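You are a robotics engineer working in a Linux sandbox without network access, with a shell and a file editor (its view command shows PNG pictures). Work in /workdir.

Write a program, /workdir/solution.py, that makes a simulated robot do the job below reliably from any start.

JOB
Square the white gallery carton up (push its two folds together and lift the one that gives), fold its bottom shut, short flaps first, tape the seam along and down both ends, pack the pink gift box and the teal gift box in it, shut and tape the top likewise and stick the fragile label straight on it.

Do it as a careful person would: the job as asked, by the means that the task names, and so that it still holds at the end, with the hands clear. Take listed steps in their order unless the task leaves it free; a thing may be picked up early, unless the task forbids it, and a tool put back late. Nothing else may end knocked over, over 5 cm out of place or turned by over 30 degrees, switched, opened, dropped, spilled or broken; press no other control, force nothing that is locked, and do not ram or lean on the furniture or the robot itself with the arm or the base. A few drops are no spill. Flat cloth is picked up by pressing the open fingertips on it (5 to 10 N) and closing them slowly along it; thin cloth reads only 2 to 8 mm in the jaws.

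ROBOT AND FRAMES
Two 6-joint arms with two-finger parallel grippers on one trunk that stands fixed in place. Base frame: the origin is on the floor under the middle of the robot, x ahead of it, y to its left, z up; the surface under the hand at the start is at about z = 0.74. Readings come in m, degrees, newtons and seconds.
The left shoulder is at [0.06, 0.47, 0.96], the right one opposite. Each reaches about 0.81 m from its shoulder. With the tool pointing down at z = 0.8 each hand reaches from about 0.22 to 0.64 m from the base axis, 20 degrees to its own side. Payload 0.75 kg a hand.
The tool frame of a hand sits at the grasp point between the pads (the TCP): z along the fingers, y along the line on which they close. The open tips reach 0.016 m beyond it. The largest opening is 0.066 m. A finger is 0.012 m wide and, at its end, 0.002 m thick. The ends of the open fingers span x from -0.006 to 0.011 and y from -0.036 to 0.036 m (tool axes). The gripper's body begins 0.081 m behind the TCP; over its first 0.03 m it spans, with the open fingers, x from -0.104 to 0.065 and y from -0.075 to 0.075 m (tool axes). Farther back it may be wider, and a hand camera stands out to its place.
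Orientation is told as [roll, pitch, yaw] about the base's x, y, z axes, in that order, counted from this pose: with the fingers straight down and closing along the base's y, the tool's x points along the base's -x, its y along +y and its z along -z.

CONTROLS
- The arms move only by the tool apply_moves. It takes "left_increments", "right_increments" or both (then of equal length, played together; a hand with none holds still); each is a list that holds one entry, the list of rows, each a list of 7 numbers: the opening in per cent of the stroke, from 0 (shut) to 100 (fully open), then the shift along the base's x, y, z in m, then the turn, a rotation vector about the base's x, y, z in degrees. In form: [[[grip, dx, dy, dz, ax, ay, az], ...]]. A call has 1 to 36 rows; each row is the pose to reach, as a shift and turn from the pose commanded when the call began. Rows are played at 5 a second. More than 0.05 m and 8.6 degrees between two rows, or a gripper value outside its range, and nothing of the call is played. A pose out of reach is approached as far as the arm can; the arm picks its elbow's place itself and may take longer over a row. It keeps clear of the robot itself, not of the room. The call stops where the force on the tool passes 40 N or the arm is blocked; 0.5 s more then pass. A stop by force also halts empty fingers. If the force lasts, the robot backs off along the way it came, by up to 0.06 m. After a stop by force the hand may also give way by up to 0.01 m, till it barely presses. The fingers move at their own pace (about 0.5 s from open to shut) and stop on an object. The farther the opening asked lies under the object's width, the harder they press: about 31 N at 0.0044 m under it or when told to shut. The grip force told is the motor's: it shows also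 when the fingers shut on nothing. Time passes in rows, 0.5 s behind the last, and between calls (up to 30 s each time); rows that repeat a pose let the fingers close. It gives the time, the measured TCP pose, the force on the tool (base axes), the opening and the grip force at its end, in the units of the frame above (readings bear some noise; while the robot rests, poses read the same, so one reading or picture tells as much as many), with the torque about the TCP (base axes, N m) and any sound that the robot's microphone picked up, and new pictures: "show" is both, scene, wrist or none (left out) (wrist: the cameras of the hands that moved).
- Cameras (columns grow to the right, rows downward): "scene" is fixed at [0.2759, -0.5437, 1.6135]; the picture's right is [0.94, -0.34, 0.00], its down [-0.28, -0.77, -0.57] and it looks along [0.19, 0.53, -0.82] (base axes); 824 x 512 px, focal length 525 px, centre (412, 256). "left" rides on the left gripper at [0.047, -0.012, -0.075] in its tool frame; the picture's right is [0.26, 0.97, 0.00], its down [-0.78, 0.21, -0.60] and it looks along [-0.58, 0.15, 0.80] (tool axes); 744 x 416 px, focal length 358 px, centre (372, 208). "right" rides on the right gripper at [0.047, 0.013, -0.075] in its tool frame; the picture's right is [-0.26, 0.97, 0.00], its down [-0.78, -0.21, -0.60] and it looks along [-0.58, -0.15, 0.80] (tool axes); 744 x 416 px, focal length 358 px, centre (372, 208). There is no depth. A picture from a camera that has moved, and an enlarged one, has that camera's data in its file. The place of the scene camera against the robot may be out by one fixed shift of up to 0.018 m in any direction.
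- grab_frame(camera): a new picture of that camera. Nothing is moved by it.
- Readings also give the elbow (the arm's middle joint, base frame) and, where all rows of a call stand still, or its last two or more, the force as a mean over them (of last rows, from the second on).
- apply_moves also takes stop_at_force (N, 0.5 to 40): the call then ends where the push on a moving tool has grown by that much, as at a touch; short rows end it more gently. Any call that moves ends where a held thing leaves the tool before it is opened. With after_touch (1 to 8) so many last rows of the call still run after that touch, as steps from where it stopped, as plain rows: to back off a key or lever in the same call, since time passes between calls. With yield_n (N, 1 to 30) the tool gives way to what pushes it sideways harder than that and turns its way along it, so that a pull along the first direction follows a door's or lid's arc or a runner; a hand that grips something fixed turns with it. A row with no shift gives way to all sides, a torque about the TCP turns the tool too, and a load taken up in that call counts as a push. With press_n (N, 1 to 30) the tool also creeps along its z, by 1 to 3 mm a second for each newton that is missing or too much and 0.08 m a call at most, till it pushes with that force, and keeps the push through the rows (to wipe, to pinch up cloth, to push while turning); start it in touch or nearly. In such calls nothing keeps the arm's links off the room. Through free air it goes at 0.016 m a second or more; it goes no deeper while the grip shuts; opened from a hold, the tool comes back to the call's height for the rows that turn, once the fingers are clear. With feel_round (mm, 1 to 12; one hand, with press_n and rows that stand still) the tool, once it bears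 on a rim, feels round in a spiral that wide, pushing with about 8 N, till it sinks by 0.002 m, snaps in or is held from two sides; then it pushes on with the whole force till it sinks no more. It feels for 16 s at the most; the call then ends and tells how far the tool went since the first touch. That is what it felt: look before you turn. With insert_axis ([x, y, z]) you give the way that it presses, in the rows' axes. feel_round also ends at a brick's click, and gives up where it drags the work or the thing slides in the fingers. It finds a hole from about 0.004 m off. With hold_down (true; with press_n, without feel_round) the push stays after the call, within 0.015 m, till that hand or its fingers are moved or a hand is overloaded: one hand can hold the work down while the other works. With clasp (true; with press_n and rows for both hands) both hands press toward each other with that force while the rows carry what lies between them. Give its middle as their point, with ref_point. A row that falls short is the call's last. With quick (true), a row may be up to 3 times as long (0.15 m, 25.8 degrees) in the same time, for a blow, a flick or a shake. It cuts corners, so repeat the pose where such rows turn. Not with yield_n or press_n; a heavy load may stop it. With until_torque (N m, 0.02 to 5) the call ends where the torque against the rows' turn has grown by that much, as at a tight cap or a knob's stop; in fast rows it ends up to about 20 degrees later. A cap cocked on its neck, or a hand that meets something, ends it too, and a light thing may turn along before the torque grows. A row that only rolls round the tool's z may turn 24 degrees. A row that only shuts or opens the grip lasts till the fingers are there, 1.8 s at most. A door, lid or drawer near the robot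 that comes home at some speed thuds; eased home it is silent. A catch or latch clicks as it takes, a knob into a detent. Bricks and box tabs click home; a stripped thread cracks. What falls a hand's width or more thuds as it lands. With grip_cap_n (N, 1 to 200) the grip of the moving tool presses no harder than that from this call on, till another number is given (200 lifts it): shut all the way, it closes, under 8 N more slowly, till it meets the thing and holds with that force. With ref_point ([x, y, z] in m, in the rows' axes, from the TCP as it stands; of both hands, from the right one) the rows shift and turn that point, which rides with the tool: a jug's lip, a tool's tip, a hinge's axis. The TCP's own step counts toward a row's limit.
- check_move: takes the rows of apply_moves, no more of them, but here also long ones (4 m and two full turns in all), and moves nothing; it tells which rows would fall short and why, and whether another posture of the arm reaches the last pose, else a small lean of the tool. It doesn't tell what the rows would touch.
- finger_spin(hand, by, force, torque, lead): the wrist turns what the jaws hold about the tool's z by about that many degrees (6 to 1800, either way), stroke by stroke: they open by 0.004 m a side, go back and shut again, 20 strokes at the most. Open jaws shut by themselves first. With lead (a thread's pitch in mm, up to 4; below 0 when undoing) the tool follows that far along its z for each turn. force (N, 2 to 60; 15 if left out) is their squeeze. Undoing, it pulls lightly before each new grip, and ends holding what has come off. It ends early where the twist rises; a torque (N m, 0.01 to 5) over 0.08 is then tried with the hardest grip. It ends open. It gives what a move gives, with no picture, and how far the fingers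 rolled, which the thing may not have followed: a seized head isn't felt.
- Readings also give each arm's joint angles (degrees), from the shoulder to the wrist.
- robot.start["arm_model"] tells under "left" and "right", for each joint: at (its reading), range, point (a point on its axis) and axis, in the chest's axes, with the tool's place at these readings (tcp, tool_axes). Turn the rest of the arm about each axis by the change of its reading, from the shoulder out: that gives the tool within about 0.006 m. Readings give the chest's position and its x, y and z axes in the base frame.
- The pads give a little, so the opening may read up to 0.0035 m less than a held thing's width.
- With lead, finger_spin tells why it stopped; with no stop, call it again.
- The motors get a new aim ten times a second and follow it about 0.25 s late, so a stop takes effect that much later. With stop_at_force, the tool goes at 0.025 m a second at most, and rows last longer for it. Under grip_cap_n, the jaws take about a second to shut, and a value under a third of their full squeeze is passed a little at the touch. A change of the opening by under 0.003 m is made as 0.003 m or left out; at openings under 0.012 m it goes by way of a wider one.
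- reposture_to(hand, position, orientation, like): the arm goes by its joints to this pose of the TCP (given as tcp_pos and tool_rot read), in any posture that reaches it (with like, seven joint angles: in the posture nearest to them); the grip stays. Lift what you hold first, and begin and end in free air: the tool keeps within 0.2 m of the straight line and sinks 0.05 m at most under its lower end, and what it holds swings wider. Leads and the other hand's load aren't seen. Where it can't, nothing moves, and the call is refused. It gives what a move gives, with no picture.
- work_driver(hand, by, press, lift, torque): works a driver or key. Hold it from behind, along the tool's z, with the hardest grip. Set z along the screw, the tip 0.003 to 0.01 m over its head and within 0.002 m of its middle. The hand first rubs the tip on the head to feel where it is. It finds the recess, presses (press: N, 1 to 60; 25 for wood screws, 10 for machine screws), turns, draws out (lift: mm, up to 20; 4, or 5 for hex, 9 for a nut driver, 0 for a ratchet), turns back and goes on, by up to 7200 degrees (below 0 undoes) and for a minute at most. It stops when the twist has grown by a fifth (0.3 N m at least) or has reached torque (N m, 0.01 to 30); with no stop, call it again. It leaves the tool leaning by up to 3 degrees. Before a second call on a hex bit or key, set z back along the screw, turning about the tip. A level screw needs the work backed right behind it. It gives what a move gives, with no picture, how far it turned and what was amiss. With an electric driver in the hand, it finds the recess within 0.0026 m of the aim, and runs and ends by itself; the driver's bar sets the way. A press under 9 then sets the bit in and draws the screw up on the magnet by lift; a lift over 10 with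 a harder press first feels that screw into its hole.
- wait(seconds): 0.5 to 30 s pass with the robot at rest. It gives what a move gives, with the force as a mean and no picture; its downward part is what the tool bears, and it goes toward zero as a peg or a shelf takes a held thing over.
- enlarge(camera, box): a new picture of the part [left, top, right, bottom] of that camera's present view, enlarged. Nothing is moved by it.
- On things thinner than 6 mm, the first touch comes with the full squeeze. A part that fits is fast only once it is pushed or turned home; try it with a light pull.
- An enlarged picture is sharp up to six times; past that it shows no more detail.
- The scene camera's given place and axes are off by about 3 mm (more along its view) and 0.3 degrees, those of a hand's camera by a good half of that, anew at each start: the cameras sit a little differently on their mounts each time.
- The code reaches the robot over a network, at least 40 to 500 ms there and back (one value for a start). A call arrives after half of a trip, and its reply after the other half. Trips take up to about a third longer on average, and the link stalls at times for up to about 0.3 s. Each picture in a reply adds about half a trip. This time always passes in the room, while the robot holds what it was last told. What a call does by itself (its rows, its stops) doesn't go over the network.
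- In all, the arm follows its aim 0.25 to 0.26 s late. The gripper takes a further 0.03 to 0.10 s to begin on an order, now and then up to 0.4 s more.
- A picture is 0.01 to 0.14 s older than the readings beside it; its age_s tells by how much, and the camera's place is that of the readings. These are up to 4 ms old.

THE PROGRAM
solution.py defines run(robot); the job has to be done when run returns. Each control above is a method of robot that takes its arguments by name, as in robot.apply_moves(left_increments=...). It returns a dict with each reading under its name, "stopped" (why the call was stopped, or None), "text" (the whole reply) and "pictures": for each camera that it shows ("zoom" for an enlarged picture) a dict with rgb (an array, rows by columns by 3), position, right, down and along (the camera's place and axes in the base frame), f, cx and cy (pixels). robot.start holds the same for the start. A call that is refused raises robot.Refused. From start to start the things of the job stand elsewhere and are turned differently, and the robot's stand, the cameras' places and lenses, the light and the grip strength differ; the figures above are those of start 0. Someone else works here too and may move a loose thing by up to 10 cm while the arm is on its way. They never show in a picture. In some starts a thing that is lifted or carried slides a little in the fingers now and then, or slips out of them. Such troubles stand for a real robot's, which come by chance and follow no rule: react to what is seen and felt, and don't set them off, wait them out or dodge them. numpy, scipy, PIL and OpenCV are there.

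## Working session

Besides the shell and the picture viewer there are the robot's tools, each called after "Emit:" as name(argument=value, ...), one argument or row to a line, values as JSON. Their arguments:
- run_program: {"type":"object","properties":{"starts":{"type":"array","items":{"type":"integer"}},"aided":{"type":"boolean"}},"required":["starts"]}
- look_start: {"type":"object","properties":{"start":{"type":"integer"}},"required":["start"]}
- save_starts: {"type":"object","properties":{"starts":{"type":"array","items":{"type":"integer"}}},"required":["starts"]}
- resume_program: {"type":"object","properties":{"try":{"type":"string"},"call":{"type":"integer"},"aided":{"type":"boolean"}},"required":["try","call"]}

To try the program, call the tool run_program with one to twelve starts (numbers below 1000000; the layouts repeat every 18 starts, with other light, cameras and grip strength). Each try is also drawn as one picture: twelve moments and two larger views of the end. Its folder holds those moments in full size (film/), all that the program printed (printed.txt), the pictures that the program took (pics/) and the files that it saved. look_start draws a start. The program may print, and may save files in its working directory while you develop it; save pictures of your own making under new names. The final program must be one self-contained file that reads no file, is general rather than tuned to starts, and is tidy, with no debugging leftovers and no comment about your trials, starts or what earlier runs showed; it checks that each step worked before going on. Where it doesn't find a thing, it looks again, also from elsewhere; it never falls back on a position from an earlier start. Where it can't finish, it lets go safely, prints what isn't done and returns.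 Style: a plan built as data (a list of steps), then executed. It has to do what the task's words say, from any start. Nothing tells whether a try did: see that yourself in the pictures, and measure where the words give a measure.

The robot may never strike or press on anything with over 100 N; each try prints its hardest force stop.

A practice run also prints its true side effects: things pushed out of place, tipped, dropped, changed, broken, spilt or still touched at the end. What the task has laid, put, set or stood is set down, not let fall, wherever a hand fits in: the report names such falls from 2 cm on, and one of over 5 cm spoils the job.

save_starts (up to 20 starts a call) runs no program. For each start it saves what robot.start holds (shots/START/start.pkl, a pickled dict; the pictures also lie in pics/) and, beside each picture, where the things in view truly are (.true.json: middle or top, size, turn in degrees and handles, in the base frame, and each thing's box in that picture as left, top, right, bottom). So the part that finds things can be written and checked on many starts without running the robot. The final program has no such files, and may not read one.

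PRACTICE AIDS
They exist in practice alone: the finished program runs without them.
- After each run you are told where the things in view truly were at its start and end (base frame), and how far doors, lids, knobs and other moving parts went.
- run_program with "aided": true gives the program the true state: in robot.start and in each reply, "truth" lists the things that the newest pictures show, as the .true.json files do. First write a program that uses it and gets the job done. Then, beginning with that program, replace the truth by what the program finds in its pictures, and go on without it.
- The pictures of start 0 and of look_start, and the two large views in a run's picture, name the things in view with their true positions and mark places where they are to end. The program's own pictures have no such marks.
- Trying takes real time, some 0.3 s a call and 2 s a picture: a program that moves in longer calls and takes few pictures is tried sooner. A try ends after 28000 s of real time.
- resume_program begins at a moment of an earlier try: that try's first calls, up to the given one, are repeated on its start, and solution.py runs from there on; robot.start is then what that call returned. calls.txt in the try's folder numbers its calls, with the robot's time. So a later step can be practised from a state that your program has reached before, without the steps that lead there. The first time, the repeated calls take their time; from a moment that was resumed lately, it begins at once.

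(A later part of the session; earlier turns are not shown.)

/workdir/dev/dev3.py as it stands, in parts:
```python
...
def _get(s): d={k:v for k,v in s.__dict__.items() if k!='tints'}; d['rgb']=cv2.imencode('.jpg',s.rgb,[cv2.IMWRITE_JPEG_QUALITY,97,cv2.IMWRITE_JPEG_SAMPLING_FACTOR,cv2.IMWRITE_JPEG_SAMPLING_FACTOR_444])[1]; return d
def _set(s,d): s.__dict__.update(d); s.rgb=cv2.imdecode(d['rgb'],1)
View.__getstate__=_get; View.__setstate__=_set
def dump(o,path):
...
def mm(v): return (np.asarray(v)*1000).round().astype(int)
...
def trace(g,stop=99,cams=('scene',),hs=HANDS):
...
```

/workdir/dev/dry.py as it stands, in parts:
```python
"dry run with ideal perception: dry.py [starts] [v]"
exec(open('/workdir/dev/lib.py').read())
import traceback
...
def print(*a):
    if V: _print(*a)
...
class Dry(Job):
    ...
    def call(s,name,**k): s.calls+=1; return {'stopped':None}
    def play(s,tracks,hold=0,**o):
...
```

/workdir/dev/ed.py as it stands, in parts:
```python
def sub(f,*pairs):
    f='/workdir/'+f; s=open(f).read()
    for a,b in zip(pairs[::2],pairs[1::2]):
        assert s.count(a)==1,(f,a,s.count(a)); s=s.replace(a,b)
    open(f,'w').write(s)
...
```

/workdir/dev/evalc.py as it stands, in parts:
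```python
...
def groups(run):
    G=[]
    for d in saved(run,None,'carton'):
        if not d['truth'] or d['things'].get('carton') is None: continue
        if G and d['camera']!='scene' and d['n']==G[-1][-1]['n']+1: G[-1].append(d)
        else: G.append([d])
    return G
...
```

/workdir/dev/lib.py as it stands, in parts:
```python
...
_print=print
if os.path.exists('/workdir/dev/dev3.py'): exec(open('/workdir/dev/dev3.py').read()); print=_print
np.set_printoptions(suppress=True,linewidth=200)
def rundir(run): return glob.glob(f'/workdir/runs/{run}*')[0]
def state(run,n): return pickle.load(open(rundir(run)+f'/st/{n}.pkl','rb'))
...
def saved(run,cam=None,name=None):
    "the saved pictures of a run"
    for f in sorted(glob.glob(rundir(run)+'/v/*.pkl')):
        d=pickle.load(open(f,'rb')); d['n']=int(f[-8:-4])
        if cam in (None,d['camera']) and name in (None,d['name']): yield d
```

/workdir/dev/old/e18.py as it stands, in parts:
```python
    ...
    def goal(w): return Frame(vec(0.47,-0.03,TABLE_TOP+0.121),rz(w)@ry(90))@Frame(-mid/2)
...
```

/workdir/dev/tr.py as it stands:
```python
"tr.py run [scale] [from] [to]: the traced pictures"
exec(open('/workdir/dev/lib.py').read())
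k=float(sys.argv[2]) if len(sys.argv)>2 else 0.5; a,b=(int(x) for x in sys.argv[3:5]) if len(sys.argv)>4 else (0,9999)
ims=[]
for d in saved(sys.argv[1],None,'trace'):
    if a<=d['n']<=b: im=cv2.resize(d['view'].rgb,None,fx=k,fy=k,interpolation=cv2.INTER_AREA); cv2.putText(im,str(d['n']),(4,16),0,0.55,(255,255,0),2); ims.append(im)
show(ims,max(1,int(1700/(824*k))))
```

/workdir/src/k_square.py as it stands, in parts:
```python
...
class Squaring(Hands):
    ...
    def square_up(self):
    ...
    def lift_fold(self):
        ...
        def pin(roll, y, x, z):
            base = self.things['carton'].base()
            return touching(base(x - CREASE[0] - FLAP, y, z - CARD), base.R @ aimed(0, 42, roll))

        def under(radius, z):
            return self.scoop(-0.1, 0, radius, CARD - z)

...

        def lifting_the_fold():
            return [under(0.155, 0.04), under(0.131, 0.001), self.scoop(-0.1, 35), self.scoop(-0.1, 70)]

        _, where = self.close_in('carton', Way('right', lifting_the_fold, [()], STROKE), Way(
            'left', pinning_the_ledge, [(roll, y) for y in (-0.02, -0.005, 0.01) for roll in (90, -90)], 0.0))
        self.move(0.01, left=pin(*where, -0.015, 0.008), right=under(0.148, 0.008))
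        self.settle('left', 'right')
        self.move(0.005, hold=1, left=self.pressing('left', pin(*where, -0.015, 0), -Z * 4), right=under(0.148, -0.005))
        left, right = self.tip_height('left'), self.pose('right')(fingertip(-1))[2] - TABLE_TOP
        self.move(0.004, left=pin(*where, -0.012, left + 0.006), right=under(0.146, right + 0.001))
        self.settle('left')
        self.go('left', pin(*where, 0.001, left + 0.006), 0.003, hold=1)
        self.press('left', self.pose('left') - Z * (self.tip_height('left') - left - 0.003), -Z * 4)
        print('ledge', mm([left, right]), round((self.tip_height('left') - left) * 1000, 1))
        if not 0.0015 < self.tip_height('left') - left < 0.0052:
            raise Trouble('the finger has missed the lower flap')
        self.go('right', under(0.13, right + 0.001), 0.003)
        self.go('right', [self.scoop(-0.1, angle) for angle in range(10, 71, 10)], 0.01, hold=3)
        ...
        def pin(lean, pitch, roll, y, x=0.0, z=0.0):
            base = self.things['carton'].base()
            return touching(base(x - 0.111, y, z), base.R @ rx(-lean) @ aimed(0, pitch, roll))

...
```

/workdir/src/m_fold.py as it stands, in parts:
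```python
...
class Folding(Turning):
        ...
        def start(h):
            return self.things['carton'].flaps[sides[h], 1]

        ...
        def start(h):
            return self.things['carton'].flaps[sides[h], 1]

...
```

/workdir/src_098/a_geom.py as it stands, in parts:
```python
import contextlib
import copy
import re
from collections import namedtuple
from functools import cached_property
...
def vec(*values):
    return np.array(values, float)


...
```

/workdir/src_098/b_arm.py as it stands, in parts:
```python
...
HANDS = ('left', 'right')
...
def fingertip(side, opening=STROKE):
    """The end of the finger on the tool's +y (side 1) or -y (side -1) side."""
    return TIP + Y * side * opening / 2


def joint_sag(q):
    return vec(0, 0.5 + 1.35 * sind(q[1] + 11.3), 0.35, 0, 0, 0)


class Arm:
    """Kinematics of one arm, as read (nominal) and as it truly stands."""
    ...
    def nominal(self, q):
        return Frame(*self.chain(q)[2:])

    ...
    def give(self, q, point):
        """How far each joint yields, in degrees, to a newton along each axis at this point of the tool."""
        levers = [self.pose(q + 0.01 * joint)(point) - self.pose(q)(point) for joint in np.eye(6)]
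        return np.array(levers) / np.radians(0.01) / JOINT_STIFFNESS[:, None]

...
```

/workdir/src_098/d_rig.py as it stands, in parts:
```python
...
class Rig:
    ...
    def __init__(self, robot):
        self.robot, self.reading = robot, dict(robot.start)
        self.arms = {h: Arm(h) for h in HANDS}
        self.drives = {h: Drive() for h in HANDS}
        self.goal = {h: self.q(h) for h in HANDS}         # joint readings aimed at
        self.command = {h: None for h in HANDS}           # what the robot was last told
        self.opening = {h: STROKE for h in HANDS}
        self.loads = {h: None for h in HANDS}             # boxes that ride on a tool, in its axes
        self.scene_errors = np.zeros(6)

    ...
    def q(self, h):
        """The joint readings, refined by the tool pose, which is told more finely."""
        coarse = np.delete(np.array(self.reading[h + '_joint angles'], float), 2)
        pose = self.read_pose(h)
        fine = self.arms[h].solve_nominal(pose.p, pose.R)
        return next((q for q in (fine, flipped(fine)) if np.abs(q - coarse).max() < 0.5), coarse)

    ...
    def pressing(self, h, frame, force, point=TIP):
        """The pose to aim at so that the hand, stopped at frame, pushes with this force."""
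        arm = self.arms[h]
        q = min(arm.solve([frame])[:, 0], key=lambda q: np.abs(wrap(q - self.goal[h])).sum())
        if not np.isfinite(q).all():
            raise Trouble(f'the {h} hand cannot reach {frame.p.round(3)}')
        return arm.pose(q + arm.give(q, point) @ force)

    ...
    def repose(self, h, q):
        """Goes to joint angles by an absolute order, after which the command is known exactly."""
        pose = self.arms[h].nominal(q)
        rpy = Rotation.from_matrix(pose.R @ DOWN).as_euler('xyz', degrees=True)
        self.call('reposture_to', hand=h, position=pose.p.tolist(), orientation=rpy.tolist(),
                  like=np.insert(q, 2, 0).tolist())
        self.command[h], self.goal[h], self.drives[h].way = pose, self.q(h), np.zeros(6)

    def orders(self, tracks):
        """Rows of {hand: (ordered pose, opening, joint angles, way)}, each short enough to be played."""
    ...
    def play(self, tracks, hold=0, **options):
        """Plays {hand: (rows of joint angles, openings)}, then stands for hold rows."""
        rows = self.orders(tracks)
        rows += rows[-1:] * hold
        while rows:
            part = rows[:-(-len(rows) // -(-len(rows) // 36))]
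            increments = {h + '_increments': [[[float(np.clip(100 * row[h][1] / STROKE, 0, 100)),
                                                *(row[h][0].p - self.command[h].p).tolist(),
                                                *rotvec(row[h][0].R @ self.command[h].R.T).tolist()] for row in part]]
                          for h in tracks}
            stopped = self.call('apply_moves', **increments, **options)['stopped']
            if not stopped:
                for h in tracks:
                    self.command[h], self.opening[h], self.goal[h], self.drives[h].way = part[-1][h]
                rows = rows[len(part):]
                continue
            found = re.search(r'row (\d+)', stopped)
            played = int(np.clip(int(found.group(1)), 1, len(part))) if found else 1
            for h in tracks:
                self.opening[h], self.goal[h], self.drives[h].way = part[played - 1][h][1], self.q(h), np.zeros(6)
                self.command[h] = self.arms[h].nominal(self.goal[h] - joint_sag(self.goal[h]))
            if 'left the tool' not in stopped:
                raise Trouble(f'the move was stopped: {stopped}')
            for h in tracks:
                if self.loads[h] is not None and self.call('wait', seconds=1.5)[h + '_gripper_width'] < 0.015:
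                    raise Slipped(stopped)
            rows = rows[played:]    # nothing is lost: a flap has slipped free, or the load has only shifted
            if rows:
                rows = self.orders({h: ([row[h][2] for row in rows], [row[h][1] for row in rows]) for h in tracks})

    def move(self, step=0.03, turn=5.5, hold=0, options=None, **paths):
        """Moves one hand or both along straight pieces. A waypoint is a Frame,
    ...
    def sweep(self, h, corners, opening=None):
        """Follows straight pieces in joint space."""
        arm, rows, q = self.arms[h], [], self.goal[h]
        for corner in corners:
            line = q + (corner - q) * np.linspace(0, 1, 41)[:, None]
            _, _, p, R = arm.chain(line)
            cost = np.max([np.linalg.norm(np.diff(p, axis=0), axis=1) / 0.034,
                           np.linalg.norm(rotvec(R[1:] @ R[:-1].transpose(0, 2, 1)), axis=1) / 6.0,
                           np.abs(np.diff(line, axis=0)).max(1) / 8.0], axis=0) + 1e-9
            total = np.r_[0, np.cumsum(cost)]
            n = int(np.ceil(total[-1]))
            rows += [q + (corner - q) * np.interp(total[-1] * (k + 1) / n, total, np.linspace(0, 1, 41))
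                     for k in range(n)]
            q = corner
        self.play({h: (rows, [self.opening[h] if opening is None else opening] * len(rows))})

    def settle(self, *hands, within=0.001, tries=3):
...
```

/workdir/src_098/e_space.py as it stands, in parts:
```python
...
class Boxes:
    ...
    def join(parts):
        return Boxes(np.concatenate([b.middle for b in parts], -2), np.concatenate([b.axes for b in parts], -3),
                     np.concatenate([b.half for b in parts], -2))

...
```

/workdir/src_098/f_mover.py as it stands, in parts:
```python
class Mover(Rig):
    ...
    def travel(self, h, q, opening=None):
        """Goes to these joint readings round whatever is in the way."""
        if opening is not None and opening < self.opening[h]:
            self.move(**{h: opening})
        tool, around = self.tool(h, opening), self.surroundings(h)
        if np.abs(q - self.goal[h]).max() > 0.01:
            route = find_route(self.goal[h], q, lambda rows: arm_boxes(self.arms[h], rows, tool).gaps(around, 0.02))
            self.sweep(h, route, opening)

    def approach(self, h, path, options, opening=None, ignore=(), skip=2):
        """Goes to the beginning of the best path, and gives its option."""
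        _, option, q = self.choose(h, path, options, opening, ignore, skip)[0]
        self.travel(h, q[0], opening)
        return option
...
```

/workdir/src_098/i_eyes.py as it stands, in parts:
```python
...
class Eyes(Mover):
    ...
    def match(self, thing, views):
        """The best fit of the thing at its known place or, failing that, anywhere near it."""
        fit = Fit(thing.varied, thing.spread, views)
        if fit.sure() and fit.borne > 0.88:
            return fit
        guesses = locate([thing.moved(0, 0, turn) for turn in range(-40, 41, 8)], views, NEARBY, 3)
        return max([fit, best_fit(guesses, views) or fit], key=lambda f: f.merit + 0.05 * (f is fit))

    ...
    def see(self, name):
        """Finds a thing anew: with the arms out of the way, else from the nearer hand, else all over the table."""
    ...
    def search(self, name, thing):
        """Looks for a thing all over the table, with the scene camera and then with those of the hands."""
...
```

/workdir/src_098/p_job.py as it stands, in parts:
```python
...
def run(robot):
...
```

```bash
cd /workdir; python3 - <<'E'
import re
s=open('dev/log').read()
s=s.replace("for d in sorted(glob.glob(f'/workdir/runs/{r}*')):","for d in sorted(glob.glob(f'/workdir/runs/{r}'+('' if '_' in r else '*'))):")
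s=s.replace("        print(l[:w if","        if l.startswith('  TEXT'): l=re.sub(r'approached as far as the arm can|hand out of reach, ','',l)\n        print(l[:w if")
open('dev/log','w').write(s)
s=open('dev/lib.py').read()
s=s.replace("def rundir(run): return glob.glob(f'/workdir/runs/{run}*')[0]","def rundir(run): return glob.glob(f'/workdir/runs/{run}'+('' if '_' in str(run) else '*'))[0]")
open('dev/lib.py','w').write(s)
open('dev/sum','w').write('''#!/usr/bin/env python3
"sum first [last] [most lines]: one short account per try"
import sys,glob,re,subprocess,itertools
a=int(sys.argv[1]); b=int(sys.argv[2]) if len(sys.argv)>2 else 999; most=int(sys.argv[3]) if len(sys.argv)>3 else 14
for d in sorted(glob.glob('/workdir/runs/*')):
    k=d.split('/')[-1]
    if not a<=int(k[:3])<=b: continue
    L=subprocess.run(['/workdir/dev/log',k,'5000','150'],capture_output=True,text=True).stdout.split('\\n')
    steps=[re.match(r'== (\\d+) .*@(\\d+)',l).groups() for l in L if re.match(r'== \\d',l)]
    print(L[0],' '.join(f"{s}@{','.join(x[1] for x in g)}" for s,g in itertools.groupby(steps,lambda x:x[0])))
    out=[]
    for l in L[1:]:
        m=re.search(r'[| ]d\\[([^\\]]*)\\]',l); far=m and max(abs(int(x)) for x in m.group(1).split())>9
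        if l.startswith('  see') or l.startswith('  fold') or l.startswith('  search'):
            if far: out.append(l)
        elif l and not re.match(r'==|   \\d+ [lr] |  gun |resumed|gauge|share|ledge|tape (scene|right)|tape left #{18}|end call',l) and not re.search(r"heard: (rip|snap|, )+'",l): out.append(l)
    if len(out)>most: out=out[:most-4]+[f'   ... {len(out)-most} more']+out[-4:]
    for l in out: print(l[:330])
''')
E
dev/log 099_start1 400 200 | sed -n 1,45p
```

```text
#### 099_start1
== 0 find the carton and calibrate on it @1 t0.0
== 0 find the carton and calibrate on it @46 t116.1
== 1 find the other things @46 t116.1
gauge [-3  0  0]
  search 48 pink g T[409  90 757] yaw-75.0 tilt0 d[-3 -1  0] dyaw0.6
  search 49 teal g T[528 114 757] yaw-74.0 tilt0 d[-4 -2  0] dyaw-1.0
  search 54 gun T[ 547 -597  769] yaw-5.0 tilt0 d[-5  0  0] dyaw-0.5
  search 56 feeder T[648 107 815] yaw-89.0 tilt0 d[-6  0  0] dyaw0.0
== 1 find the other things @55 t129.9
== 2 square the carton up @55 t129.9
  see 57 carton 1v b1.00 s0.09 T[ 520 -240  746] psi90 up-0.00 sk-88 [0,0,0,0] [0,0,0,0] | d[-3  0  0] r[0 0 0] sk-0 [0,0,0,0] [0,0,0,0]
   59 r sliding_the_carton ['right', 70, 25]
  see 61 carton 2v b0.98 s0.10 T[ 520 -240  746] psi90 up0.00 sk-88 [0,0,0,0] [0,0,0,0] | d[-4  1  0] r[0 0 0] sk-0 [0,0,0,0] [0,0,0,0]
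== 2 square the carton up @69 t156.5
  see 71 carton 1v b1.00 s0.09 T[ 488 -239  746] psi89 up0.00 sk-88 [0,0,0,0] [0,0,0,0] | d[-3  0  0] r[0 0 0] sk-0 [0,0,0,0] [0,0,0,0]
   73 l sliding_the_carton ['left', -45, 40]
   74 r sliding_the_carton ['right', 20, 55]
  see 77 carton 3v b0.97 s0.04 T[ 488 -238  746] psi89 up0.00 sk-88 [0,0,0,0] [0,0,0,0] | d[-4 -1  1] r[0 0 0] sk0 [0,0,0,0] [0,-1,0,0]
== 2 square the carton up @86 t195.4
  see 88 carton 1v b1.00 s0.09 T[ 487 -239  746] psi89 up-0.00 sk-88 [0,0,0,0] [0,0,0,0] | d[-3  0  1] r[0 0 0] sk-0 [0,0,0,-1] [0,-1,0,0]
   89 l sliding_the_carton ['left', -45, 40]
   90 r sliding_the_carton ['right', 20, 55]
  see 93 carton 3v b0.95 s0.04 T[ 488 -239  746] psi89 up-0.00 sk-88 [0,0,0,0] [0,0,0,0] | d[-3  0  1] r[0 0 0] sk0 [0,0,0,-1] [0,-1,0,0]
== 2 square the carton up @102 t233.2
  see 104 carton 1v b1.00 s0.09 T[ 487 -238  746] psi88 up-0.00 sk-88 [0,0,0,0] [0,0,0,0] | d[-3 -1  1] r[0 0 0] sk-0 [0,0,0,-1] [0,-1,0,0]
   105 l sliding_the_carton ['left', -45, 40]
   106 r sliding_the_carton ['right', 45, 55]
  see 109 carton 3v b0.98 s0.05 T[ 487 -238  746] psi88 up-0.00 sk-88 [0,0,0,0] [0,0,0,0] | d[-3  0  1] r[0 0 0] sk-0 [0,0,0,-1] [0,-1,0,0]
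== 2 square the carton up @118 t270.7
  see 120 carton 1v b1.00 s0.09 T[ 486 -233  746] psi88 up-0.00 sk-88 [0,0,0,0] [0,0,0,0] | d[-3  0  1] r[0 0 0] sk-0 [1,0,0,-1] [0,-1,0,0]
   121 l sliding_the_carton ['left', -45, 40]
   122 r sliding_the_carton ['right', 45, 55]
  see 125 carton 3v b0.98 s0.05 T[ 486 -233  746] psi88 up-0.00 sk-88 [0,0,0,0] [0,0,0,0] | d[-3  0  1] r[0 0 0] sk-0 [1,0,0,-1] [0,-1,0,0]
== 2 square the carton up @134 t307.5
  see 136 carton 1v b1.00 s0.09 T[ 485 -228  746] psi88 up-0.00 sk-88 [0,0,0,0] [0,0,0,0] | d[-3  0  1] r[0 0 0] sk-0 [1,0,0,-1] [0,-1,0,0]
   137 l sliding_the_carton ['left', -45, 40]
   138 r sliding_the_carton ['right', 45, 55]
  see 141 carton 3v b0.98 s0.05 T[ 485 -228  746] psi88 up-0.00 sk-88 [0,0,0,0] [0,0,0,0] | d[-3  0  1] r[0 0 0] sk-0 [1,0,0,-1] [0,-2,0,0]
== 2 square the carton up @148 t341.7
  see 150 carton 1v b1.00 s0.09 T[ 485 -227  746] psi88 up-0.00 sk-88 [0,0,0,0] [0,0,0,0] | d[-3 -1  1] r[0 0 0] sk-0 [1,0,0,-1] [0,-1,0,0]
   151 l sliding_the_carton ['left', -45, 40]
   152 r sliding_the_carton ['right', 45, 55]
  see 155 carton 3v b0.98 s0.05 T[ 485 -227  746] psi88 up-0.00 sk-88 [0,0,0,0] [0,0,0,0] | d[-3 -1  1] r[0 0 0] sk-0 [1,0,0,-1] [0,-2,0,0]
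== 2 square the carton up @164 t377.7
```

```bash
cd /workdir; dev/log 099_start0 400 250 | sed -n 1,32p; echo; dev/log 099_start13 400 250 | sed -n 1,30p
```

```text
#### 099_start0
== 0 find the carton and calibrate on it @1 t0.0
== 0 find the carton and calibrate on it @49 t127.2
== 1 find the other things @49 t127.2
gauge [-2  0  0]
  search 52 pink g T[365 158 757] yaw-86.0 tilt0 d[-1 -2  0] dyaw-0.2
  search 53 teal g T[498 142 757] yaw-96.0 tilt0 d[-1 -2  0] dyaw-0.7
  search 58 gun T[ 504 -534  769] yaw9.0 tilt0 d[-3 -1  0] dyaw-0.1
  search 60 feeder T[591 168 815] yaw-96.0 tilt0 d[-2 -2  0] dyaw-0.8
== 1 find the other things @59 t138.9
== 2 square the carton up @59 t138.9
  see 61 carton 1v b1.00 s0.06 T[ 470 -193  746] psi90 up0.00 sk-88 [0,0,0,0] [0,0,0,0] | d[-2 -1  0] r[0 0 0] sk0 [0,0,0,0] [0,0,0,0]
   63 l sliding_the_carton ['left', -45, 25]
   65 r sliding_the_carton ['right', 70, 40]
  see 68 carton 3v b1.00 s0.05 T[ 470 -193  746] psi90 up0.00 sk-88 [0,0,0,0] [0,0,0,0] | d[-1  0  0] r[0 0 0] sk0 [0,0,0,0] [0,0,0,0]
== 2 square the carton up @77 t174.2
  see 79 carton 1v b1.00 s0.07 T[ 450 -171  747] psi79 up0.00 sk-88 [0,0,0,0] [0,0,0,0] | d[-2 -1  0] r[0 0 0] sk0 [0,0,0,0] [0,0,0,0]
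   80 l sliding_the_carton ['left', -45, 25]
  TEXT 81 ["right : row 11 (row 11: the arm can't take that pose from this posture; short by 0.004 m and 1.0 
   81 r sliding_the_carton ['right', 20, 40]
  see 84 carton 3v b1.00 s0.04 T[ 451 -171  746] psi79 up0.00 sk-88 [0,0,0,0] [0,0,0,0] | d[-1  0 -1] r[0 0 0] sk-0 [0,0,0,0] [0,0,0,0]
  TEXT 85 ["right : row 1 (row 1: the arm can't take that pose from this posture; short by 0.004 m and 0.0 de
  TEXT 86 ["right : row 1 (row 1: the arm can't take that pose from this posture; short by 0.009 m and 2.0 de
  TEXT 88 ["right : row 1 (row 1: the arm can't take that pose from this posture; short by 0.005 m and 1.0 de
  TEXT 91 ["right : row 11 (row 11: the arm can't take that pose from this posture; short by 0.003 m and 2.0 
== 2 square the carton up @93 t203.3
  see 95 carton 1v b1.00 s0.07 T[ 451 -173  747] psi78 up0.00 sk-88 [0,0,0,0] [0,0,0,0] | d[-2 -1  0] r[0 0 0] sk1 [0,0,0,0] [0,0,0,0]
   96 l sliding_the_carton ['left', -45, 25]
   97 r sliding_the_carton ['right', 20, 40]
  see 100 carton 3v b1.00 s0.05 T[ 451 -173  746] psi78 up0.00 sk-88 [0,0,0,0] [0,0,0,0] | d[-2  0 -1] r[0 0 0] sk-1 [0,0,0,0] [0,1,0,-1]
  TEXT 107 ["right : row 14 (row 14: the arm can't take that pose from this posture; short by 0.003 m and 2.0 
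== 2 square the carton up @109 t232.9

#### 099_start13
== 0 find the carton and calibrate on it @1 t0.0
== 0 find the carton and calibrate on it @55 t133.8
== 1 find the other things @55 t133.8
gauge [1 4 0]
  search 57 pink g T[321 111 757] yaw-72.0 tilt0 d[1 3 0] dyaw0.2
  search 58 teal g T[420  93 757] yaw-92.0 tilt0 d[1 4 0] dyaw-0.7
  search 63 gun T[ 434 -569  769] yaw-10.0 tilt0 d[3 4 0] dyaw0.6
  search 65 feeder T[524  97 815] yaw-70.0 tilt0 d[-2  3  0] dyaw0.7
== 1 find the other things @66 t150.6
== 2 square the carton up @66 t150.6
  see 67 carton 1v b0.99 s0.09 T[ 420 -240  746] psi90 up0.00 sk-88 [0,0,0,0] [0,0,0,0] | d[ 1  5 -1] r[0 0 0] sk-0 [0,0,0,0] [0,0,0,0]
   69 l sliding_the_carton ['left', -45, 40]
   71 r sliding_the_carton ['right', 70, 40]
  see 74 carton 3v b0.97 s0.05 T[ 420 -240  746] psi90 up0.00 sk-88 [0,0,0,0] [0,0,0,0] | d[1 4 0] r[0 0 0] sk0 [0,0,0,0] [0,0,0,0]
== 2 square the carton up @83 t184.9
  see 85 carton 1v b0.99 s0.09 T[ 434 -225  746] psi72 up0.00 sk-88 [0,0,0,0] [0,0,0,0] | d[ 1  4 -1] r[0 0 0] sk-1 [0,0,0,0] [0,0,0,-1]
   86 r lifting_the_fold []
   87 l pinning_the_ledge [-90, 0.01]
  see 90 carton 3v b1.00 s0.04 T[ 434 -225  746] psi72 up0.00 sk-88 [0,0,0,0] [0,0,0,0] | d[1 5 0] r[0 0 0] sk-0 [0,0,0,-1] [1,0,0,-1]
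  STOP 95 stopped in row 5 (right hand): the force on the tool passed its limit at 40 N (the readings are from after the
square the carton up: the move was stopped: stopped in row 5 (right hand): the force on the tool passed its limit at 40 N (the readings are from after the stop); the commanded pose is now the measured one
   at 95 ['lift_fold:1537', 'move:500', 'play:473']
  TEXT 97 ["left : row 11 (row 11: the arm can't take that pose from this posture; short by 0.02 m and 6.0 de
== 2 square the carton up @99 t213.1
  see 101 carton 1v b1.00 s0.09 T[ 434 -225  746] psi72 up-0.00 sk-88 [0,0,0,0] [0,0,0,0] | d[ 1  4 -1] r[0 0 0] sk-0 [0,0,0,-1] [1,0,0,-1]
   102 r lifting_the_fold []
  TEXT 103 ['left : row 5 (row 5: the arm is stretched; short by 0.007 m and 1.0 degrees)']
   103 l pinning_the_ledge [-90, 0.01]
  see 106 carton 3v b1.00 s0.04 T[ 434 -225  746] psi72 up0.00 sk-88 [0,0,0,0] [0,0,0,0] | d[ 1  5 -1] r[0 0 0] sk-1 [0,0,0,-1] [1,0,0,-1]
```

```bash
cd /workdir; ls runs/099_start0 | head -20; sed -n 80,95p runs/099_start0/calls.txt | cut -c1-400; grep -h "TEXT" runs/099_start0/log.txt | head -12 | cut -c1-200; python3 - <<'E'
exec(open('/workdir/dev/lib.py').read())
import pickle
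s=pickle.load(open(glob.glob('/workdir/shots/0/start.pkl')[0],'rb'))
for j in s['arm_model']['right']['joints'] if 'joints' in s['arm_model']['right'] else s['arm_model']['right'].items(): print(j)
for d in saved('099_start0'):
    if 80<=d['n']<=101 and d['camera']=='right': print(d['n'],d['view'].q.round(1), mm(d['pose']['right'].p))
E
```

```text
calls.txt
film
film.png
log.txt
pics
printed.txt
solution.py
st
v
80 179.8 s apply_moves
81 182.5 s apply_moves
82 182.6 s enlarge
83 182.7 s grab_frame
84 182.7 s grab_frame
85 184.0 s apply_moves
86 184.7 s apply_moves
87 186.1 s apply_moves
88 186.9 s apply_moves
89 189.7 s apply_moves
90 192.7 s apply_moves
91 195.7 s apply_moves
92 199.8 s apply_moves
93 203.3 s apply_moves
94 204.7 s apply_moves
95 204.8 s enlarge
  TEXT 81 ["right hand out of reach, approached as far as the arm can: row 11 (row 11: the arm can't take that pose from this posture; short by 0.004 m and 1.0 
  TEXT 85 ["right hand out of reach, approached as far as the arm can: row 1 (row 1: the arm can't take that pose from this posture; short by 0.004 m and 0.0 de
  TEXT 86 ["right hand out of reach, approached as far as the arm can: row 1 (row 1: the arm can't take that pose from this posture; short by 0.009 m and 2.0 de
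  TEXT 88 ["right hand out of reach, approached as far as the arm can: row 1 (row 1: the arm can't take that pose from this posture; short by 0.005 m and 1.0 de
  TEXT 91 ["right hand out of reach, approached as far as the arm can: row 11 (row 11: the arm can't take that pose from this posture; short by 0.003 m and 2.0 
  TEXT 107 ["right hand out of reach, approached as far as the arm can: row 14 (row 14: the arm can't take that pose from this posture; short by 0.003 m and 2.0 
  TEXT 143 ["left hand out of reach, approached as far as the arm can: row 15 (row 15: the arm can't take that pose from this posture; short by 0.01 m and 3.0 de
  TEXT 151 ["left hand out of reach, approached as far as the arm can: row 2 (row 2: the arm can't take that pose from this posture; short by 0.005 m and 0.0 deg
  TEXT 162 ['left hand out of reach, approached as far as the arm can: row 7 (row 7: the arm is stretched; short by 0.022 m and 4.0 degrees)']
  TEXT 167 ['left hand out of reach, approached as far as the arm can: row 1 (row 1: the arm is stretched; short by 0.041 m and 6.0 degrees)']
  TEXT 180 ['left hand out of reach, approached as far as the arm can: row 26 (row 26: the arm is stretched; short by 0.006 m and 0.0 degrees)']
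  TEXT 181 ['left hand out of reach, approached as far as the arm can: row 1 (row 1: the arm is stretched; short by 0.003 m and 0.0 degrees)']
('at', [51.99, 17.27, 0.0, 70.58, 0.04, 92.86, 51.84])
('range', [[-175.0, 175.0], [-104.0, 70.0], [0.0, 0.0], [2.0, 178.0], [-175.0, 175.0], [-105.0, 126.0], [-175.0, 175.0]])
('point', [[0.06, -0.47, -0.0481], [0.06, -0.47, 0.0], [0.06, -0.47, 0.0], [0.1499, -0.355, 0.2688], [0.2729, -0.1975, 0.2763], [0.3345, -0.1188, 0.28], [0.3336, -0.1198, 0.1753]])
('axis', [[0.0, 0.0, 1.0], [-0.7879, 0.6158, 0.0], [0.0, 0.0, 0.0], [-0.7879, 0.6158, 0.0], [0.6154, 0.7873, 0.0375], [-0.7879, 0.6158, 0.0007], [-0.0082, -0.0093, -0.9999]])
('slides', [False, False, False, False, False, False, False])
('tcp', [0.3329, -0.1207, 0.0803])
('tool_axes', [[-1.0, -0.0018, 0.0075], [-0.0018, 1.0, -0.0093], [-0.0074, -0.0093, -0.9999]])
84 [ 31.4   9.8 128.8  44.5   1.5 -22.9] [ 434 -244  867]
100 [  25.3   12.1  128.3 -108.   -11.1  127.1] [ 438 -261  852]
```

```bash
cd /workdir; python3 - <<'E'
exec(open('/workdir/dev/lib.py').read())
for r in ('099_start13','099_start1','099_start3'):
  print(r)
  for d in saved(r):
    if 60<=d['n']<=128 and d['camera']!='scene': print(d['n'],d['camera'],d['view'].q.round(1), mm(d['pose'][d['camera']].p))
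E
grep -h STOP runs/099_start13/log.txt; tail -12 runs/099_start13/printed.txt | cut -c1-300
```

```text
099_start13
62 right [ -2.3 -20.1 136.3  -2.5  64.8  -4. ] [ 280 -480  931]
73 left [ 62.4  49.6  68.2 -24.6  25.9  39.1] [388 -98 814]
74 right [   8.4   17.7  134.  -102.5  -34.7   45.6] [ 391 -308  811]
89 right [ -6.6  10.  154.7  82.8  44.2 -69.3] [ 292 -359  814]
90 left [ 74.3  55.   61.8 135.4 -48.3  -5.1] [ 324 -101  796]
105 right [ -6.5  11.1 155.5  83.7  44.7 -70.7] [ 285 -356  811]
106 left [48.9 64.  25.8 18.3 -3.8 60.3] [ 572 -138 1049]
124 right [ -7.1   9.5 155.1  81.5  44.9 -68.6] [ 287 -358  816]
125 left [ 76.8  54.4  66.8 137.2 -50.1  -9.5] [292 -81 772]
099_start1
61 right [ 19.8  33.5  93.9  28.5  38.5 -70.4] [ 519 -242  813]
76 left [ 57.1  57.6  53.  -14.2  30.9  22.8] [ 451 -101  812]
77 right [ 24.6  21.6 141.4   4.5 -39.5  -0.9] [ 448 -312  815]
92 left [ 56.8  57.   53.5 -13.1  30.5  21.3] [ 452 -101  815]
93 right [ 25.6  21.6 141.    7.3 -39.2  -2. ] [ 449 -310  815]
108 left [ 56.3  57.8  52.6 -11.6  30.8  19.3] [455 -99 811]
109 right [  9.9  22.9 138.3 -46.3 -41.8  17.6] [ 447 -315  813]
124 left [ 56.   55.2  57.3 -11.9  28.8  19.6] [452 -90 814]
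125 right [ 11.5  22.7 138.1 -44.5 -40.8  17.2] [ 446 -308  814]
099_start3
68 left [53.  34.1 93.1 -7.3 28.9 15.7] [392  40 812]
69 right [ 46.2  22.  114.7 -25.   22.3  54.4] [ 393 -164  815]
84 right [ 17.1  15.4 141.8  99.5  38.  -57.7] [ 324 -249  814]
85 left [ 74.4  42.2  88.3 -57.5  46.6  18.4] [315 -13 797]
109 left [ 75.7  42.7  86.8 -64.2  49.6 112. ] [321 -24 814]
110 right [ 12.1  21.3 125.2  83.2  41.3 -41.6] [ 405 -252  826]
128 right [ 81.9  43.9 100.8 -96.5  81.4  57.4] [311 -22 889]
  STOP 95 stopped in row 5 (right hand): the force on the tool passed its limit at 40 N (the readings are from after the
  STOP 115 stopped in row 5 (right hand): the force on the tool passed its limit at 45 N (the readings are from after the
  STOP 134 stopped in row 5 (right hand): the force on the tool passed its limit at 47 N (the readings are from after the
```

```bash
cd /workdir; nproc; cat dev/ed.py; cat dev/dry.py | head -70; grep -h ledge runs/*/log.txt | grep -v pinning | tr '\n' ';'
```

```text
2
def sub(f,*pairs):
    f='/workdir/'+f; s=open(f).read()
    for a,b in zip(pairs[::2],pairs[1::2]):
        assert s.count(a)==1,(f,a,s.count(a)); s=s.replace(a,b)
    open(f,'w').write(s)
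def between(f,a,b,new):
    f='/workdir/'+f; s=open(f).read(); i=s.index(a); j=s.index(b,i+1) if b else len(s); open(f,'w').write(s[:i]+new+s[j:])
"dry run with ideal perception: dry.py [starts] [v]"
exec(open('/workdir/dev/lib.py').read())
import traceback
V='v' in sys.argv
def print(*a):
    if V: _print(*a)
LAY=pickle.load(open('/workdir/dev/layouts.pkl','rb'))
class R:
    class Refused(Exception): pass
class Dry(Job):
    def __init__(s,k):
        r=R(); r.start=pickle.load(open(f'/workdir/shots/{k}/start.pkl','rb')); s.started=False
        super().__init__(r); s.started=True; s.overview=s.view('scene',r.start['pictures']['scene']); s.T=T=LAY[k]; s.calls=0; s.rows=0; s.low=[]; s.taped=set(); s.pics=0
        for h in HANDS: s.command[h]=s.read_pose(h)
        c=T['carton']; C=flat_carton().moved(0,0,c['yaw']+90); s.things={'carton':C.at(C.frame+vec(*(c['centre'][:2]-C.base().p[:2]),0))}
        s.things['board']=Thing(Frame(vec(c['centre'][0]+0.27,0,TABLE_TOP)),BOARD_SHAPE)
        for n in GIFTS: s.things[n]=Thing(Frame([*T[n]['centre'][:2],.74],rz(T[n]['yaw'])),GIFT_SHAPE,n[:4],GIFT_LID)
        t=T['red tape gun']; s.things['gun']=Gun(Frame(t['centre'],rz(t['yaw'])))
        t=T['fragile label']; s.things['feeder']=Thing(Frame(t['centre'],rz(t['yaw']+90)),FEEDER_SHAPE,'grey')
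        s.calibrated=True
    def q(s,h): return s.goal[h] if s.started else super().q(h)
    def pose(s,h):
        f=s.aim(h)
        if sys._getframe(1).f_code.co_name=='lift_fold' and h=='right': return f+Z*(TABLE_TOP-f(fingertip(-1))[2])
        if sys._getframe(1).f_code.co_name=='tape': return f+Z*(s.things['carton'].frame.p[2]+LID-f(TIP)[2])
        return f
    def tip_height(s,h): s.k=getattr(s,'k',0)+1; return (0,0.006,0.003)[min(s.k-1,2)]
    def least_fold(s,sides,*hands): s.glance('carton',*hands); return min(s.things['carton'].flaps[x,1] for x in sides)
    def call(s,name,**k): s.calls+=1; return {'stopped':None}
    def play(s,tracks,hold=0,**o):
        s.rows+=len(s.orders(tracks))
        f=sys._getframe(1)
        while f.f_code.co_name in('move','go','sweep','press','travel','approach','close_in','lift_off','roll','hover','along'): f=f.f_back
        for h,(q,op) in tracks.items():
            q=np.array(q); b=arm_boxes(s.arms[h],q,s.tool(h,max(op),1))
            parts={'trunk':TRUNK,**{n:t.boxes() for n,t in s.things.items() if n not in('carton','label')}}
            if len(tracks)==1: parts['other']=s.own_boxes(other(h))
            else: parts['other']=arm_boxes(s.arms[other(h)],np.array(tracks[other(h)][0]),s.tool(other(h),min(tracks[other(h)][1])))
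            for n,p in parts.items():
                d=b.gaps(p,0.02).min()
                if d<0.003 and not (f.f_code.co_name=='tip_over' and n=='other') and not (n in GIFTS+('gun','feeder') and f.f_code.co_name in('take','take_gift','take_gun','release','put_down','put_in','relay','stick_label')): s.low.append(f'{f.f_code.co_name}:{f.f_lineno} {h[0]}-{n} {d*1000:.0f}')
        super().play(tracks,hold,**o)
    def width(s,h): return s.opening[h]
    def take(s,h,name,widths,force=0): s.opening[h]=np.mean(widths); w=s.width; s.width=lambda h:np.mean(widths); super().take(h,name,widths); del s.width
    def glance(s,name,*hands):
        s.clear_view(s.things[name].edges()[0],[h for h in HANDS if h not in hands]); s.pics+=1+len(hands); return True
    def see_gun(s,*a): pass
    def is_taped(s):
        if s.end not in s.taped: return False
        c=s.things['carton']
        for h,sg in (('right',-1),('left',1)): s.travel(h,s.lookouts(h,c.frame(sg*0.08,0,0.04),[0.24],c.frame.R@unit(Z+X*sg),20)[0],STROKE); s.rest(h)
        return True
    def tape(s): super().tape(); s.taped.add(s.end)
    def is_packed(s,n):
        if s.in_carton(n): s.travel('right',s.lookouts('right',s.things['carton'].frame(0,0,-0.01),[0.3],Z,15)[0],STROKE); s.rest('right'); s.contents[n]=s.things['carton'].frame.local(s.things.pop(n).frame.p)[0]; return True
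    def approach(s,h,path,*a,**k):
        o=super().approach(h,path,*a,**k); print('    ',h,path.__name__,[x for x in o if not isinstance(x,Frame)],round(s.best,2)); s.scores.append((float(round(s.best,2)),path.__name__)); return o
    def choose(s,*a,**k):
        if a[1].__name__==os.environ.get('WHY'):
            globals()['print']=_print
            for o in a[2][eval(os.environ.get('SL','slice(4)'))]: _print([x for x in o if not isinstance(x,Frame)]); why(s,a[0],a[1](*o),a[3],a[4] if len(a)>4 else ())
            globals()['print']=lambda *a:0
        r=super().choose(*a,**k); s.best=r[0][0]; return r
def one(k):
    g=Dry(k); g.scores=[]; t0=time.time()
    try:
        for st in PLAN[2:]:
            print(st.what,g.calls)
            for a in range(7):
                if getattr(g,st.check.__name__)(*st.arguments): break
touch [2 0] ledge 7.0 (0, -0.01);touch [2 0] ledge 0.0 [-114.1  -18.3   -1.3];12 0 0.004 touch -2.1 hover 4.7 3.8 ahead -3.2 | ledge 2.2 ahead -3.3 moved [ 7 -1  0] eff [ 1.  -1.8 -5.2] 0.4;12 0 0.0055 touch -2.1 hover 6.8 5.1 ahead -3.4 | ledge 1.6 ahead -4.2 moved [6 1 0] eff [-0.2  0.2 -2.8] 0.3;12 0 0.007 touch -2.1 hover 7.6 6.5 ahead -3.5 | ledge 1.7 ahead -4.3 moved [6 0 0] eff [-0.  -0.3 -3.9] 0.3;12 0 0.0085 touch -1.9 hover 9.5 7.6 ahead -3.6 | ledge 1.4 ahead -5.2 moved [5 0 0] eff [-1.5  2.4  0.4] 0.3;42 90 0.004 touch -2.3 hover 5.1 3.9 ahead 1.1 | ledge 3.5 ahead 1.4 moved [0 0 0] eff [-1.7  2.4 -4.9] 0.3;42 90 0.0055 touch -2.0 hover 6.5 4.4 ahead 2.4 | ledge 3.2 ahead 2.7 moved [0 0 0] eff [-1.4  1.9 -4.2] -0.1;42 90 0.007 touch -2.0 hover 6.1 5.3 ahead 2.1 | ledge 3.3 ahead 2.4 moved [1 0 0] eff [ 2.  -2.7 -7.3] -0.7;42 90 0.0085 touch -2.1 hover 8.5 7.9 ahead 0.6 | ledge 3.3 ahead -0.1 moved [2 0 0] eff [-0.5  0.3 -6.5] -0.8;ledge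 [-2  0] 3.3;ledge [-1 55] 3.1;ledge [246  10] 222.0;ledge [-1  0] 3.2;
```

```bash
cd /workdir; python3 - <<'E'
exec(open('dev/ed.py').read())
sub('src/d_rig.py',
"        self.command = {h: None for h in HANDS}           # what the robot was last told\n",
"        self.command = {h: None for h in HANDS}           # what the robot was last told\n        self.adrift = set(HANDS)                          # hands whose command is known only roughly\n",
'''        """Goes to joint angles by an absolute order, after which the command is known exactly."""
        pose = self.arms[h].nominal(q)
''','''        """Goes to joint readings by an absolute order, after which the command is known exactly."""
        pose = self.arms[h].nominal(q - joint_sag(q))
''',
"        self.command[h], self.goal[h], self.drives[h].way = pose, self.q(h), np.zeros(6)\n\n    def orders",
"        self.command[h], self.goal[h], self.drives[h].way = pose, q, np.zeros(6)\n        self.adrift.discard(h)\n\n    def orders",
"""            stopped = self.call('apply_moves', **increments, **options)['stopped']
""","""            reply = self.call('apply_moves', **increments, **options)
            stopped = reply['stopped']
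            self.adrift |= {h for h in HANDS if stopped or f'{h} hand out of reach' in reply['text']}
""",
'''        """Follows straight pieces in joint space."""
''','''        """Follows straight pieces in joint space. Rows cannot take the wrist through its straight posture."""
''',
'''        self.play({h: (rows, [self.opening[h] if opening is None else opening] * len(rows))})
''','''        opening = self.opening[h] if opening is None else opening
        for straight, run in itertools.groupby(range(len(rows)), lambda i: abs(rows[i][4]) < 8):
            run = list(run)
            if straight:
                self.repose(h, rows[min(run[-1] + 1, len(rows) - 1)])
            else:
                self.play({h: ([rows[i] for i in run], [opening] * len(run))})
''')
sub('src/a_geom.py',"import copy\n","import copy\nimport itertools\n")
sub('src/f_mover.py',
'''        if opening is not None and opening < self.opening[h]:
''','''        if h in self.adrift:
            self.repose(h, self.q(h))
        if opening is not None and opening < self.opening[h]:
''',
'''            self.sweep(h, route, opening)
''','''            self.sweep(h, route, opening)
        if h in self.adrift or np.abs(self.q(h) - q).max() > 10:
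            self.repose(h, q)
        if opening is not None and opening != self.opening[h]:
            self.move(**{h: opening})
''')
sub('src/k_square.py',"        self.move(0.005, hold=1, left=self.pressing('left', pin(*where, -0.015, 0), -Z * 4), right=under(0.148, -0.005))\n",
"        self.move(0.005, hold=1, left=self.pressing('left', pin(*where, -0.015, 0), -Z * 4),\n                  right=self.pressing('right', under(0.148, -0.001), -Z * 6, fingertip(-1)))\n")
sub('dev/dev3.py',"s.__dict__.update(d)\n        s.note","s.__dict__.update(d); s.adrift=d.get('adrift',set())\n        s.note")
sub('dev/dry.py',"return {'stopped':None}","return {'stopped':None,'text':''}")
E
python3 - <<'E'
exec(open('/workdir/dev/lib.py').read())
a=Arm('right'); q=vec(-6.6,10,154.7,82.8,44.2,-69.3)
print((a.pose(q+a.give(q,fingertip(-1))@(-Z*6))(fingertip(-1))-a.pose(q)(fingertip(-1)))*1000)
E
cat > dev/x1.py <<'E'
def experiment(g):
    g.see('carton'); trace(g,12); g.square_up()
E
dev/mk dev/x1.py
```

```text
[-2.23638448 -1.33545082 -2.57089625]
built
```

Emit:
resume_program(
  try="099_start1",
  call=69,
  aided=true,
)

```text
start 1: the program ran to its end; ended at 191 s after 22 calls; force stops 0; side effects: none; picture: runs/100_start1/film.png
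truly, at the start (base frame, m): pink gift box middle [0.409, 0.09, 0.757], turned -75.0 degrees; white gallery carton inside top [0.475, -0.17, 0.813], turned -90.0 degrees; teal gift box middle [0.528, 0.114, 0.757], turned -74.0 degrees; fragile label middle [0.648, 0.107, 0.815], turned -89.0 degrees; white gallery carton front bottom flap middle [0.434, -0.17, 0.742], turned to 0.0 degrees (shut 90.0, open 0.0); white gallery carton left bottom flap middle [0.438, -0.14, 0.748], turned to 0.0 degrees (shut 90.0, open 0.0); white gallery carton back bottom flap middle [0.434, -0.31, 0.751], turned to 0.0 degrees (shut 90.0, open 0.0); white gallery carton right bottom flap middle [0.438, -0.34, 0.744], turned to -0.0 degrees (shut 90.0, open 0.0); white gallery carton left wall middle [0.52, -0.14, 0.748], turned to 2.0 degrees (shut 90.0, open 0.0); white gallery carton back wall middle [0.52, -0.31, 0.751], turned to 178.0 degrees (shut 90.0, open 0.0); white gallery carton right wall middle [0.52, -0.34, 0.744], turned to 2.0 degrees (shut 90.0, open 0.0); white gallery carton left top flap middle [0.602, -0.14, 0.748], turned to 0.0 degrees (shut 90.0, open 0.0); white gallery carton front top flap middle [0.606, -0.17, 0.742], turned to 0.0 degrees (shut 90.0, open 0.0); white gallery carton back top flap middle [0.606, -0.31, 0.751], turned to 0.0 degrees (shut 90.0, open 0.0); white gallery carton right top flap middle [0.602, -0.34, 0.744], turned to -0.0 degrees (shut 90.0, open 0.0)
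truly, at the end (base frame, m): white gallery carton middle [0.489, -0.168, 0.742], turned -91.0 degrees; pink gift box middle [0.409, 0.09, 0.757], turned -75.0 degrees; white gallery carton inside top [0.444, -0.167, 0.813], turned -91.0 degrees; teal gift box middle [0.528, 0.114, 0.757], turned -74.0 degrees; fragile label middle [0.648, 0.107, 0.815], turned -89.0 degrees; white gallery carton back bottom flap middle [0.4, -0.307, 0.75], turned to 0.5 degrees (shut 90.0, open 0.0); white gallery carton left wall middle [0.489, -0.138, 0.748], turned to 2.0 degrees (shut 90.0, open 0.0); white gallery carton right bottom flap middle [0.403, -0.337, 0.744], turned to -0.1 degrees (shut 90.0, open 0.0); white gallery carton left bottom flap middle [0.407, -0.137, 0.748], turned to 0.0 degrees (shut 90.0, open 0.0); white gallery carton front bottom flap middle [0.403, -0.167, 0.742], turned to 0.0 degrees (shut 90.0, open 0.0); white gallery carton back wall middle [0.486, -0.308, 0.751], turned to 178.0 degrees (shut 90.0, open 0.0); white gallery carton left top flap middle [0.572, -0.14, 0.748], turned to 0.0 degrees (shut 90.0, open 0.0); white gallery carton right wall middle [0.486, -0.338, 0.744], turned to 2.0 degrees (shut 90.0, open 0.0); white gallery carton front top flap middle [0.575, -0.17, 0.742], turned to 0.0 degrees (shut 90.0, open 0.0); white gallery carton back top flap middle [0.573, -0.31, 0.751], turned to 0.0 degrees (shut 90.0, open 0.0); white gallery carton right top flap middle [0.568, -0.34, 0.744], turned to -0.0 degrees (shut 90.0, open 0.0)
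truly, parts that move: white gallery carton front bottom flap turns from 90 (shut) to 0 (open) degrees: 0 at the start, 0 to 0 on the way, 0 at the end; white gallery carton left bottom flap turns from 90 (shut) to 0 (open) degrees: 0 at the start, 0 to 0 on the way, 0 at the end; white gallery carton back bottom flap turns from 90 (shut) to 0 (open) degrees: 0 at the start, 0 to 0.6 on the way, 0.5 at the end; white gallery carton right bottom flap turns from 90 (shut) to 0 (open) degrees: -0 at the start, -0.1 to -0 on the way, -0.1 at the end; white gallery carton left wall turns from 90 (shut) to 0 (open) degrees: 2 at the start, 2 to 2 on the way, 2 at the end; white gallery carton back wall turns from 90 (shut) to 0 (open) degrees: 178 at the start, 178 to 178 on the way, 178 at the end; white gallery carton right wall turns from 90 (shut) to 0 (open) degrees: 2 at the start, 2 to 2 on the way, 2 at the end; white gallery carton left top flap turns from 90 (shut) to 0 (open) degrees: 0 at the start, 0 to 0 on the way, 0 at the end
```

```bash
cd /workdir; dev/log - 40 200; python3 dev/tr.py 100 0.62
```

```text
#### 100_start1
resumed (np.float64(0.0006), -99, '/workdir/runs/099_start1/st/69.pkl')
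  see 71 carton 1v b1.00 s0.09 T[ 488 -239  746] psi89 up-0.00 sk-88 [0,0,0,0] [0,0,0,0] | d[-3  0  0] r[0 0 0] sk-0 [0,0,0,0] [0,0,0,0]
 trace 73 travel:778 [ 488 -239  746] psi89 up-0.00 sk-88 [0,0,0,0] [0,0,0,0]
  [73] t=162 l p[0.3165 0.4282 0.9655] e[-4  2  2] F[ 1.4 -1.2  0.4] w0.0 g24.2
   74 l sliding_the_carton ['left', -45, 40]
   77 r sliding_the_carton ['right', 20, 55]
  see 80 carton 3v b0.96 s0.04 T[ 488 -238  746] psi89 up0.00 sk-88 [0,0,0,0] [0,0,0,0] | d[-3 -1  1] r[0 0 0] sk0 [0,0,0,0] [0,-1,0,0]
 trace 82 close_in:1408 [ 488 -238  746] psi89 up0.00 sk-88 [0,0,0,0] [0,0,0,0]
  [82] t=175 l p[ 0.4551 -0.0973  0.8105] e[ 0 -2  0] F[  9.4 -16.1  -5.7] w0.0 g24.4
  [82] t=175 r p[ 0.447  -0.3083  0.817 ] e[2 1 4] F[  6.3   1.9 -11.1] w0.0 g24.3
 trace 87 slide:1521 [ 488 -238  746] psi89 up0.00 sk-88 [0,0,0,0] [0,0,0,0]
  [87] t=181 l p[ 0.4548 -0.0966  0.7803] e[ 0 -2  6] F[-8.4 13.   4.4] w0.0 g24.0
  [87] t=181 r p[ 0.4472 -0.31    0.7788] e[ 2 -1  2] F[-3.7 -2.9  7.7] w0.0 g23.8
 trace 89 slide:1522 [ 488 -239  746] psi89 up-0.00 sk-88 [0,0,0,1] [0,0,0,0]
  [89] t=187 l p[ 0.4558 -0.0904  0.7661] e[ 1 -7 16] F[-11.3  11.    8.4] w0.0 g24.5
  [89] t=187 r p[ 0.3693 -0.2845  0.7676] e[3 3 4] F[-3.  -4.6  9.5] w0.0 g24.4
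 trace 91 slide:1524 [ 488 -238  746] psi89 up-0.00 sk-88 [0,0,0,0] [0,0,0,0]
  [91] t=190 l p[ 0.4611 -0.0889  0.7895] e[1 1 0] F[ 4.9 -6.1 -6. ] w0.0 g24.4
  [91] t=190 r p[ 0.3696 -0.2833  0.7953] e[0 1 3] F[  4.2   5.7 -10.5] w0.0 g24.4
end call 91 real 40 cpu 3
```

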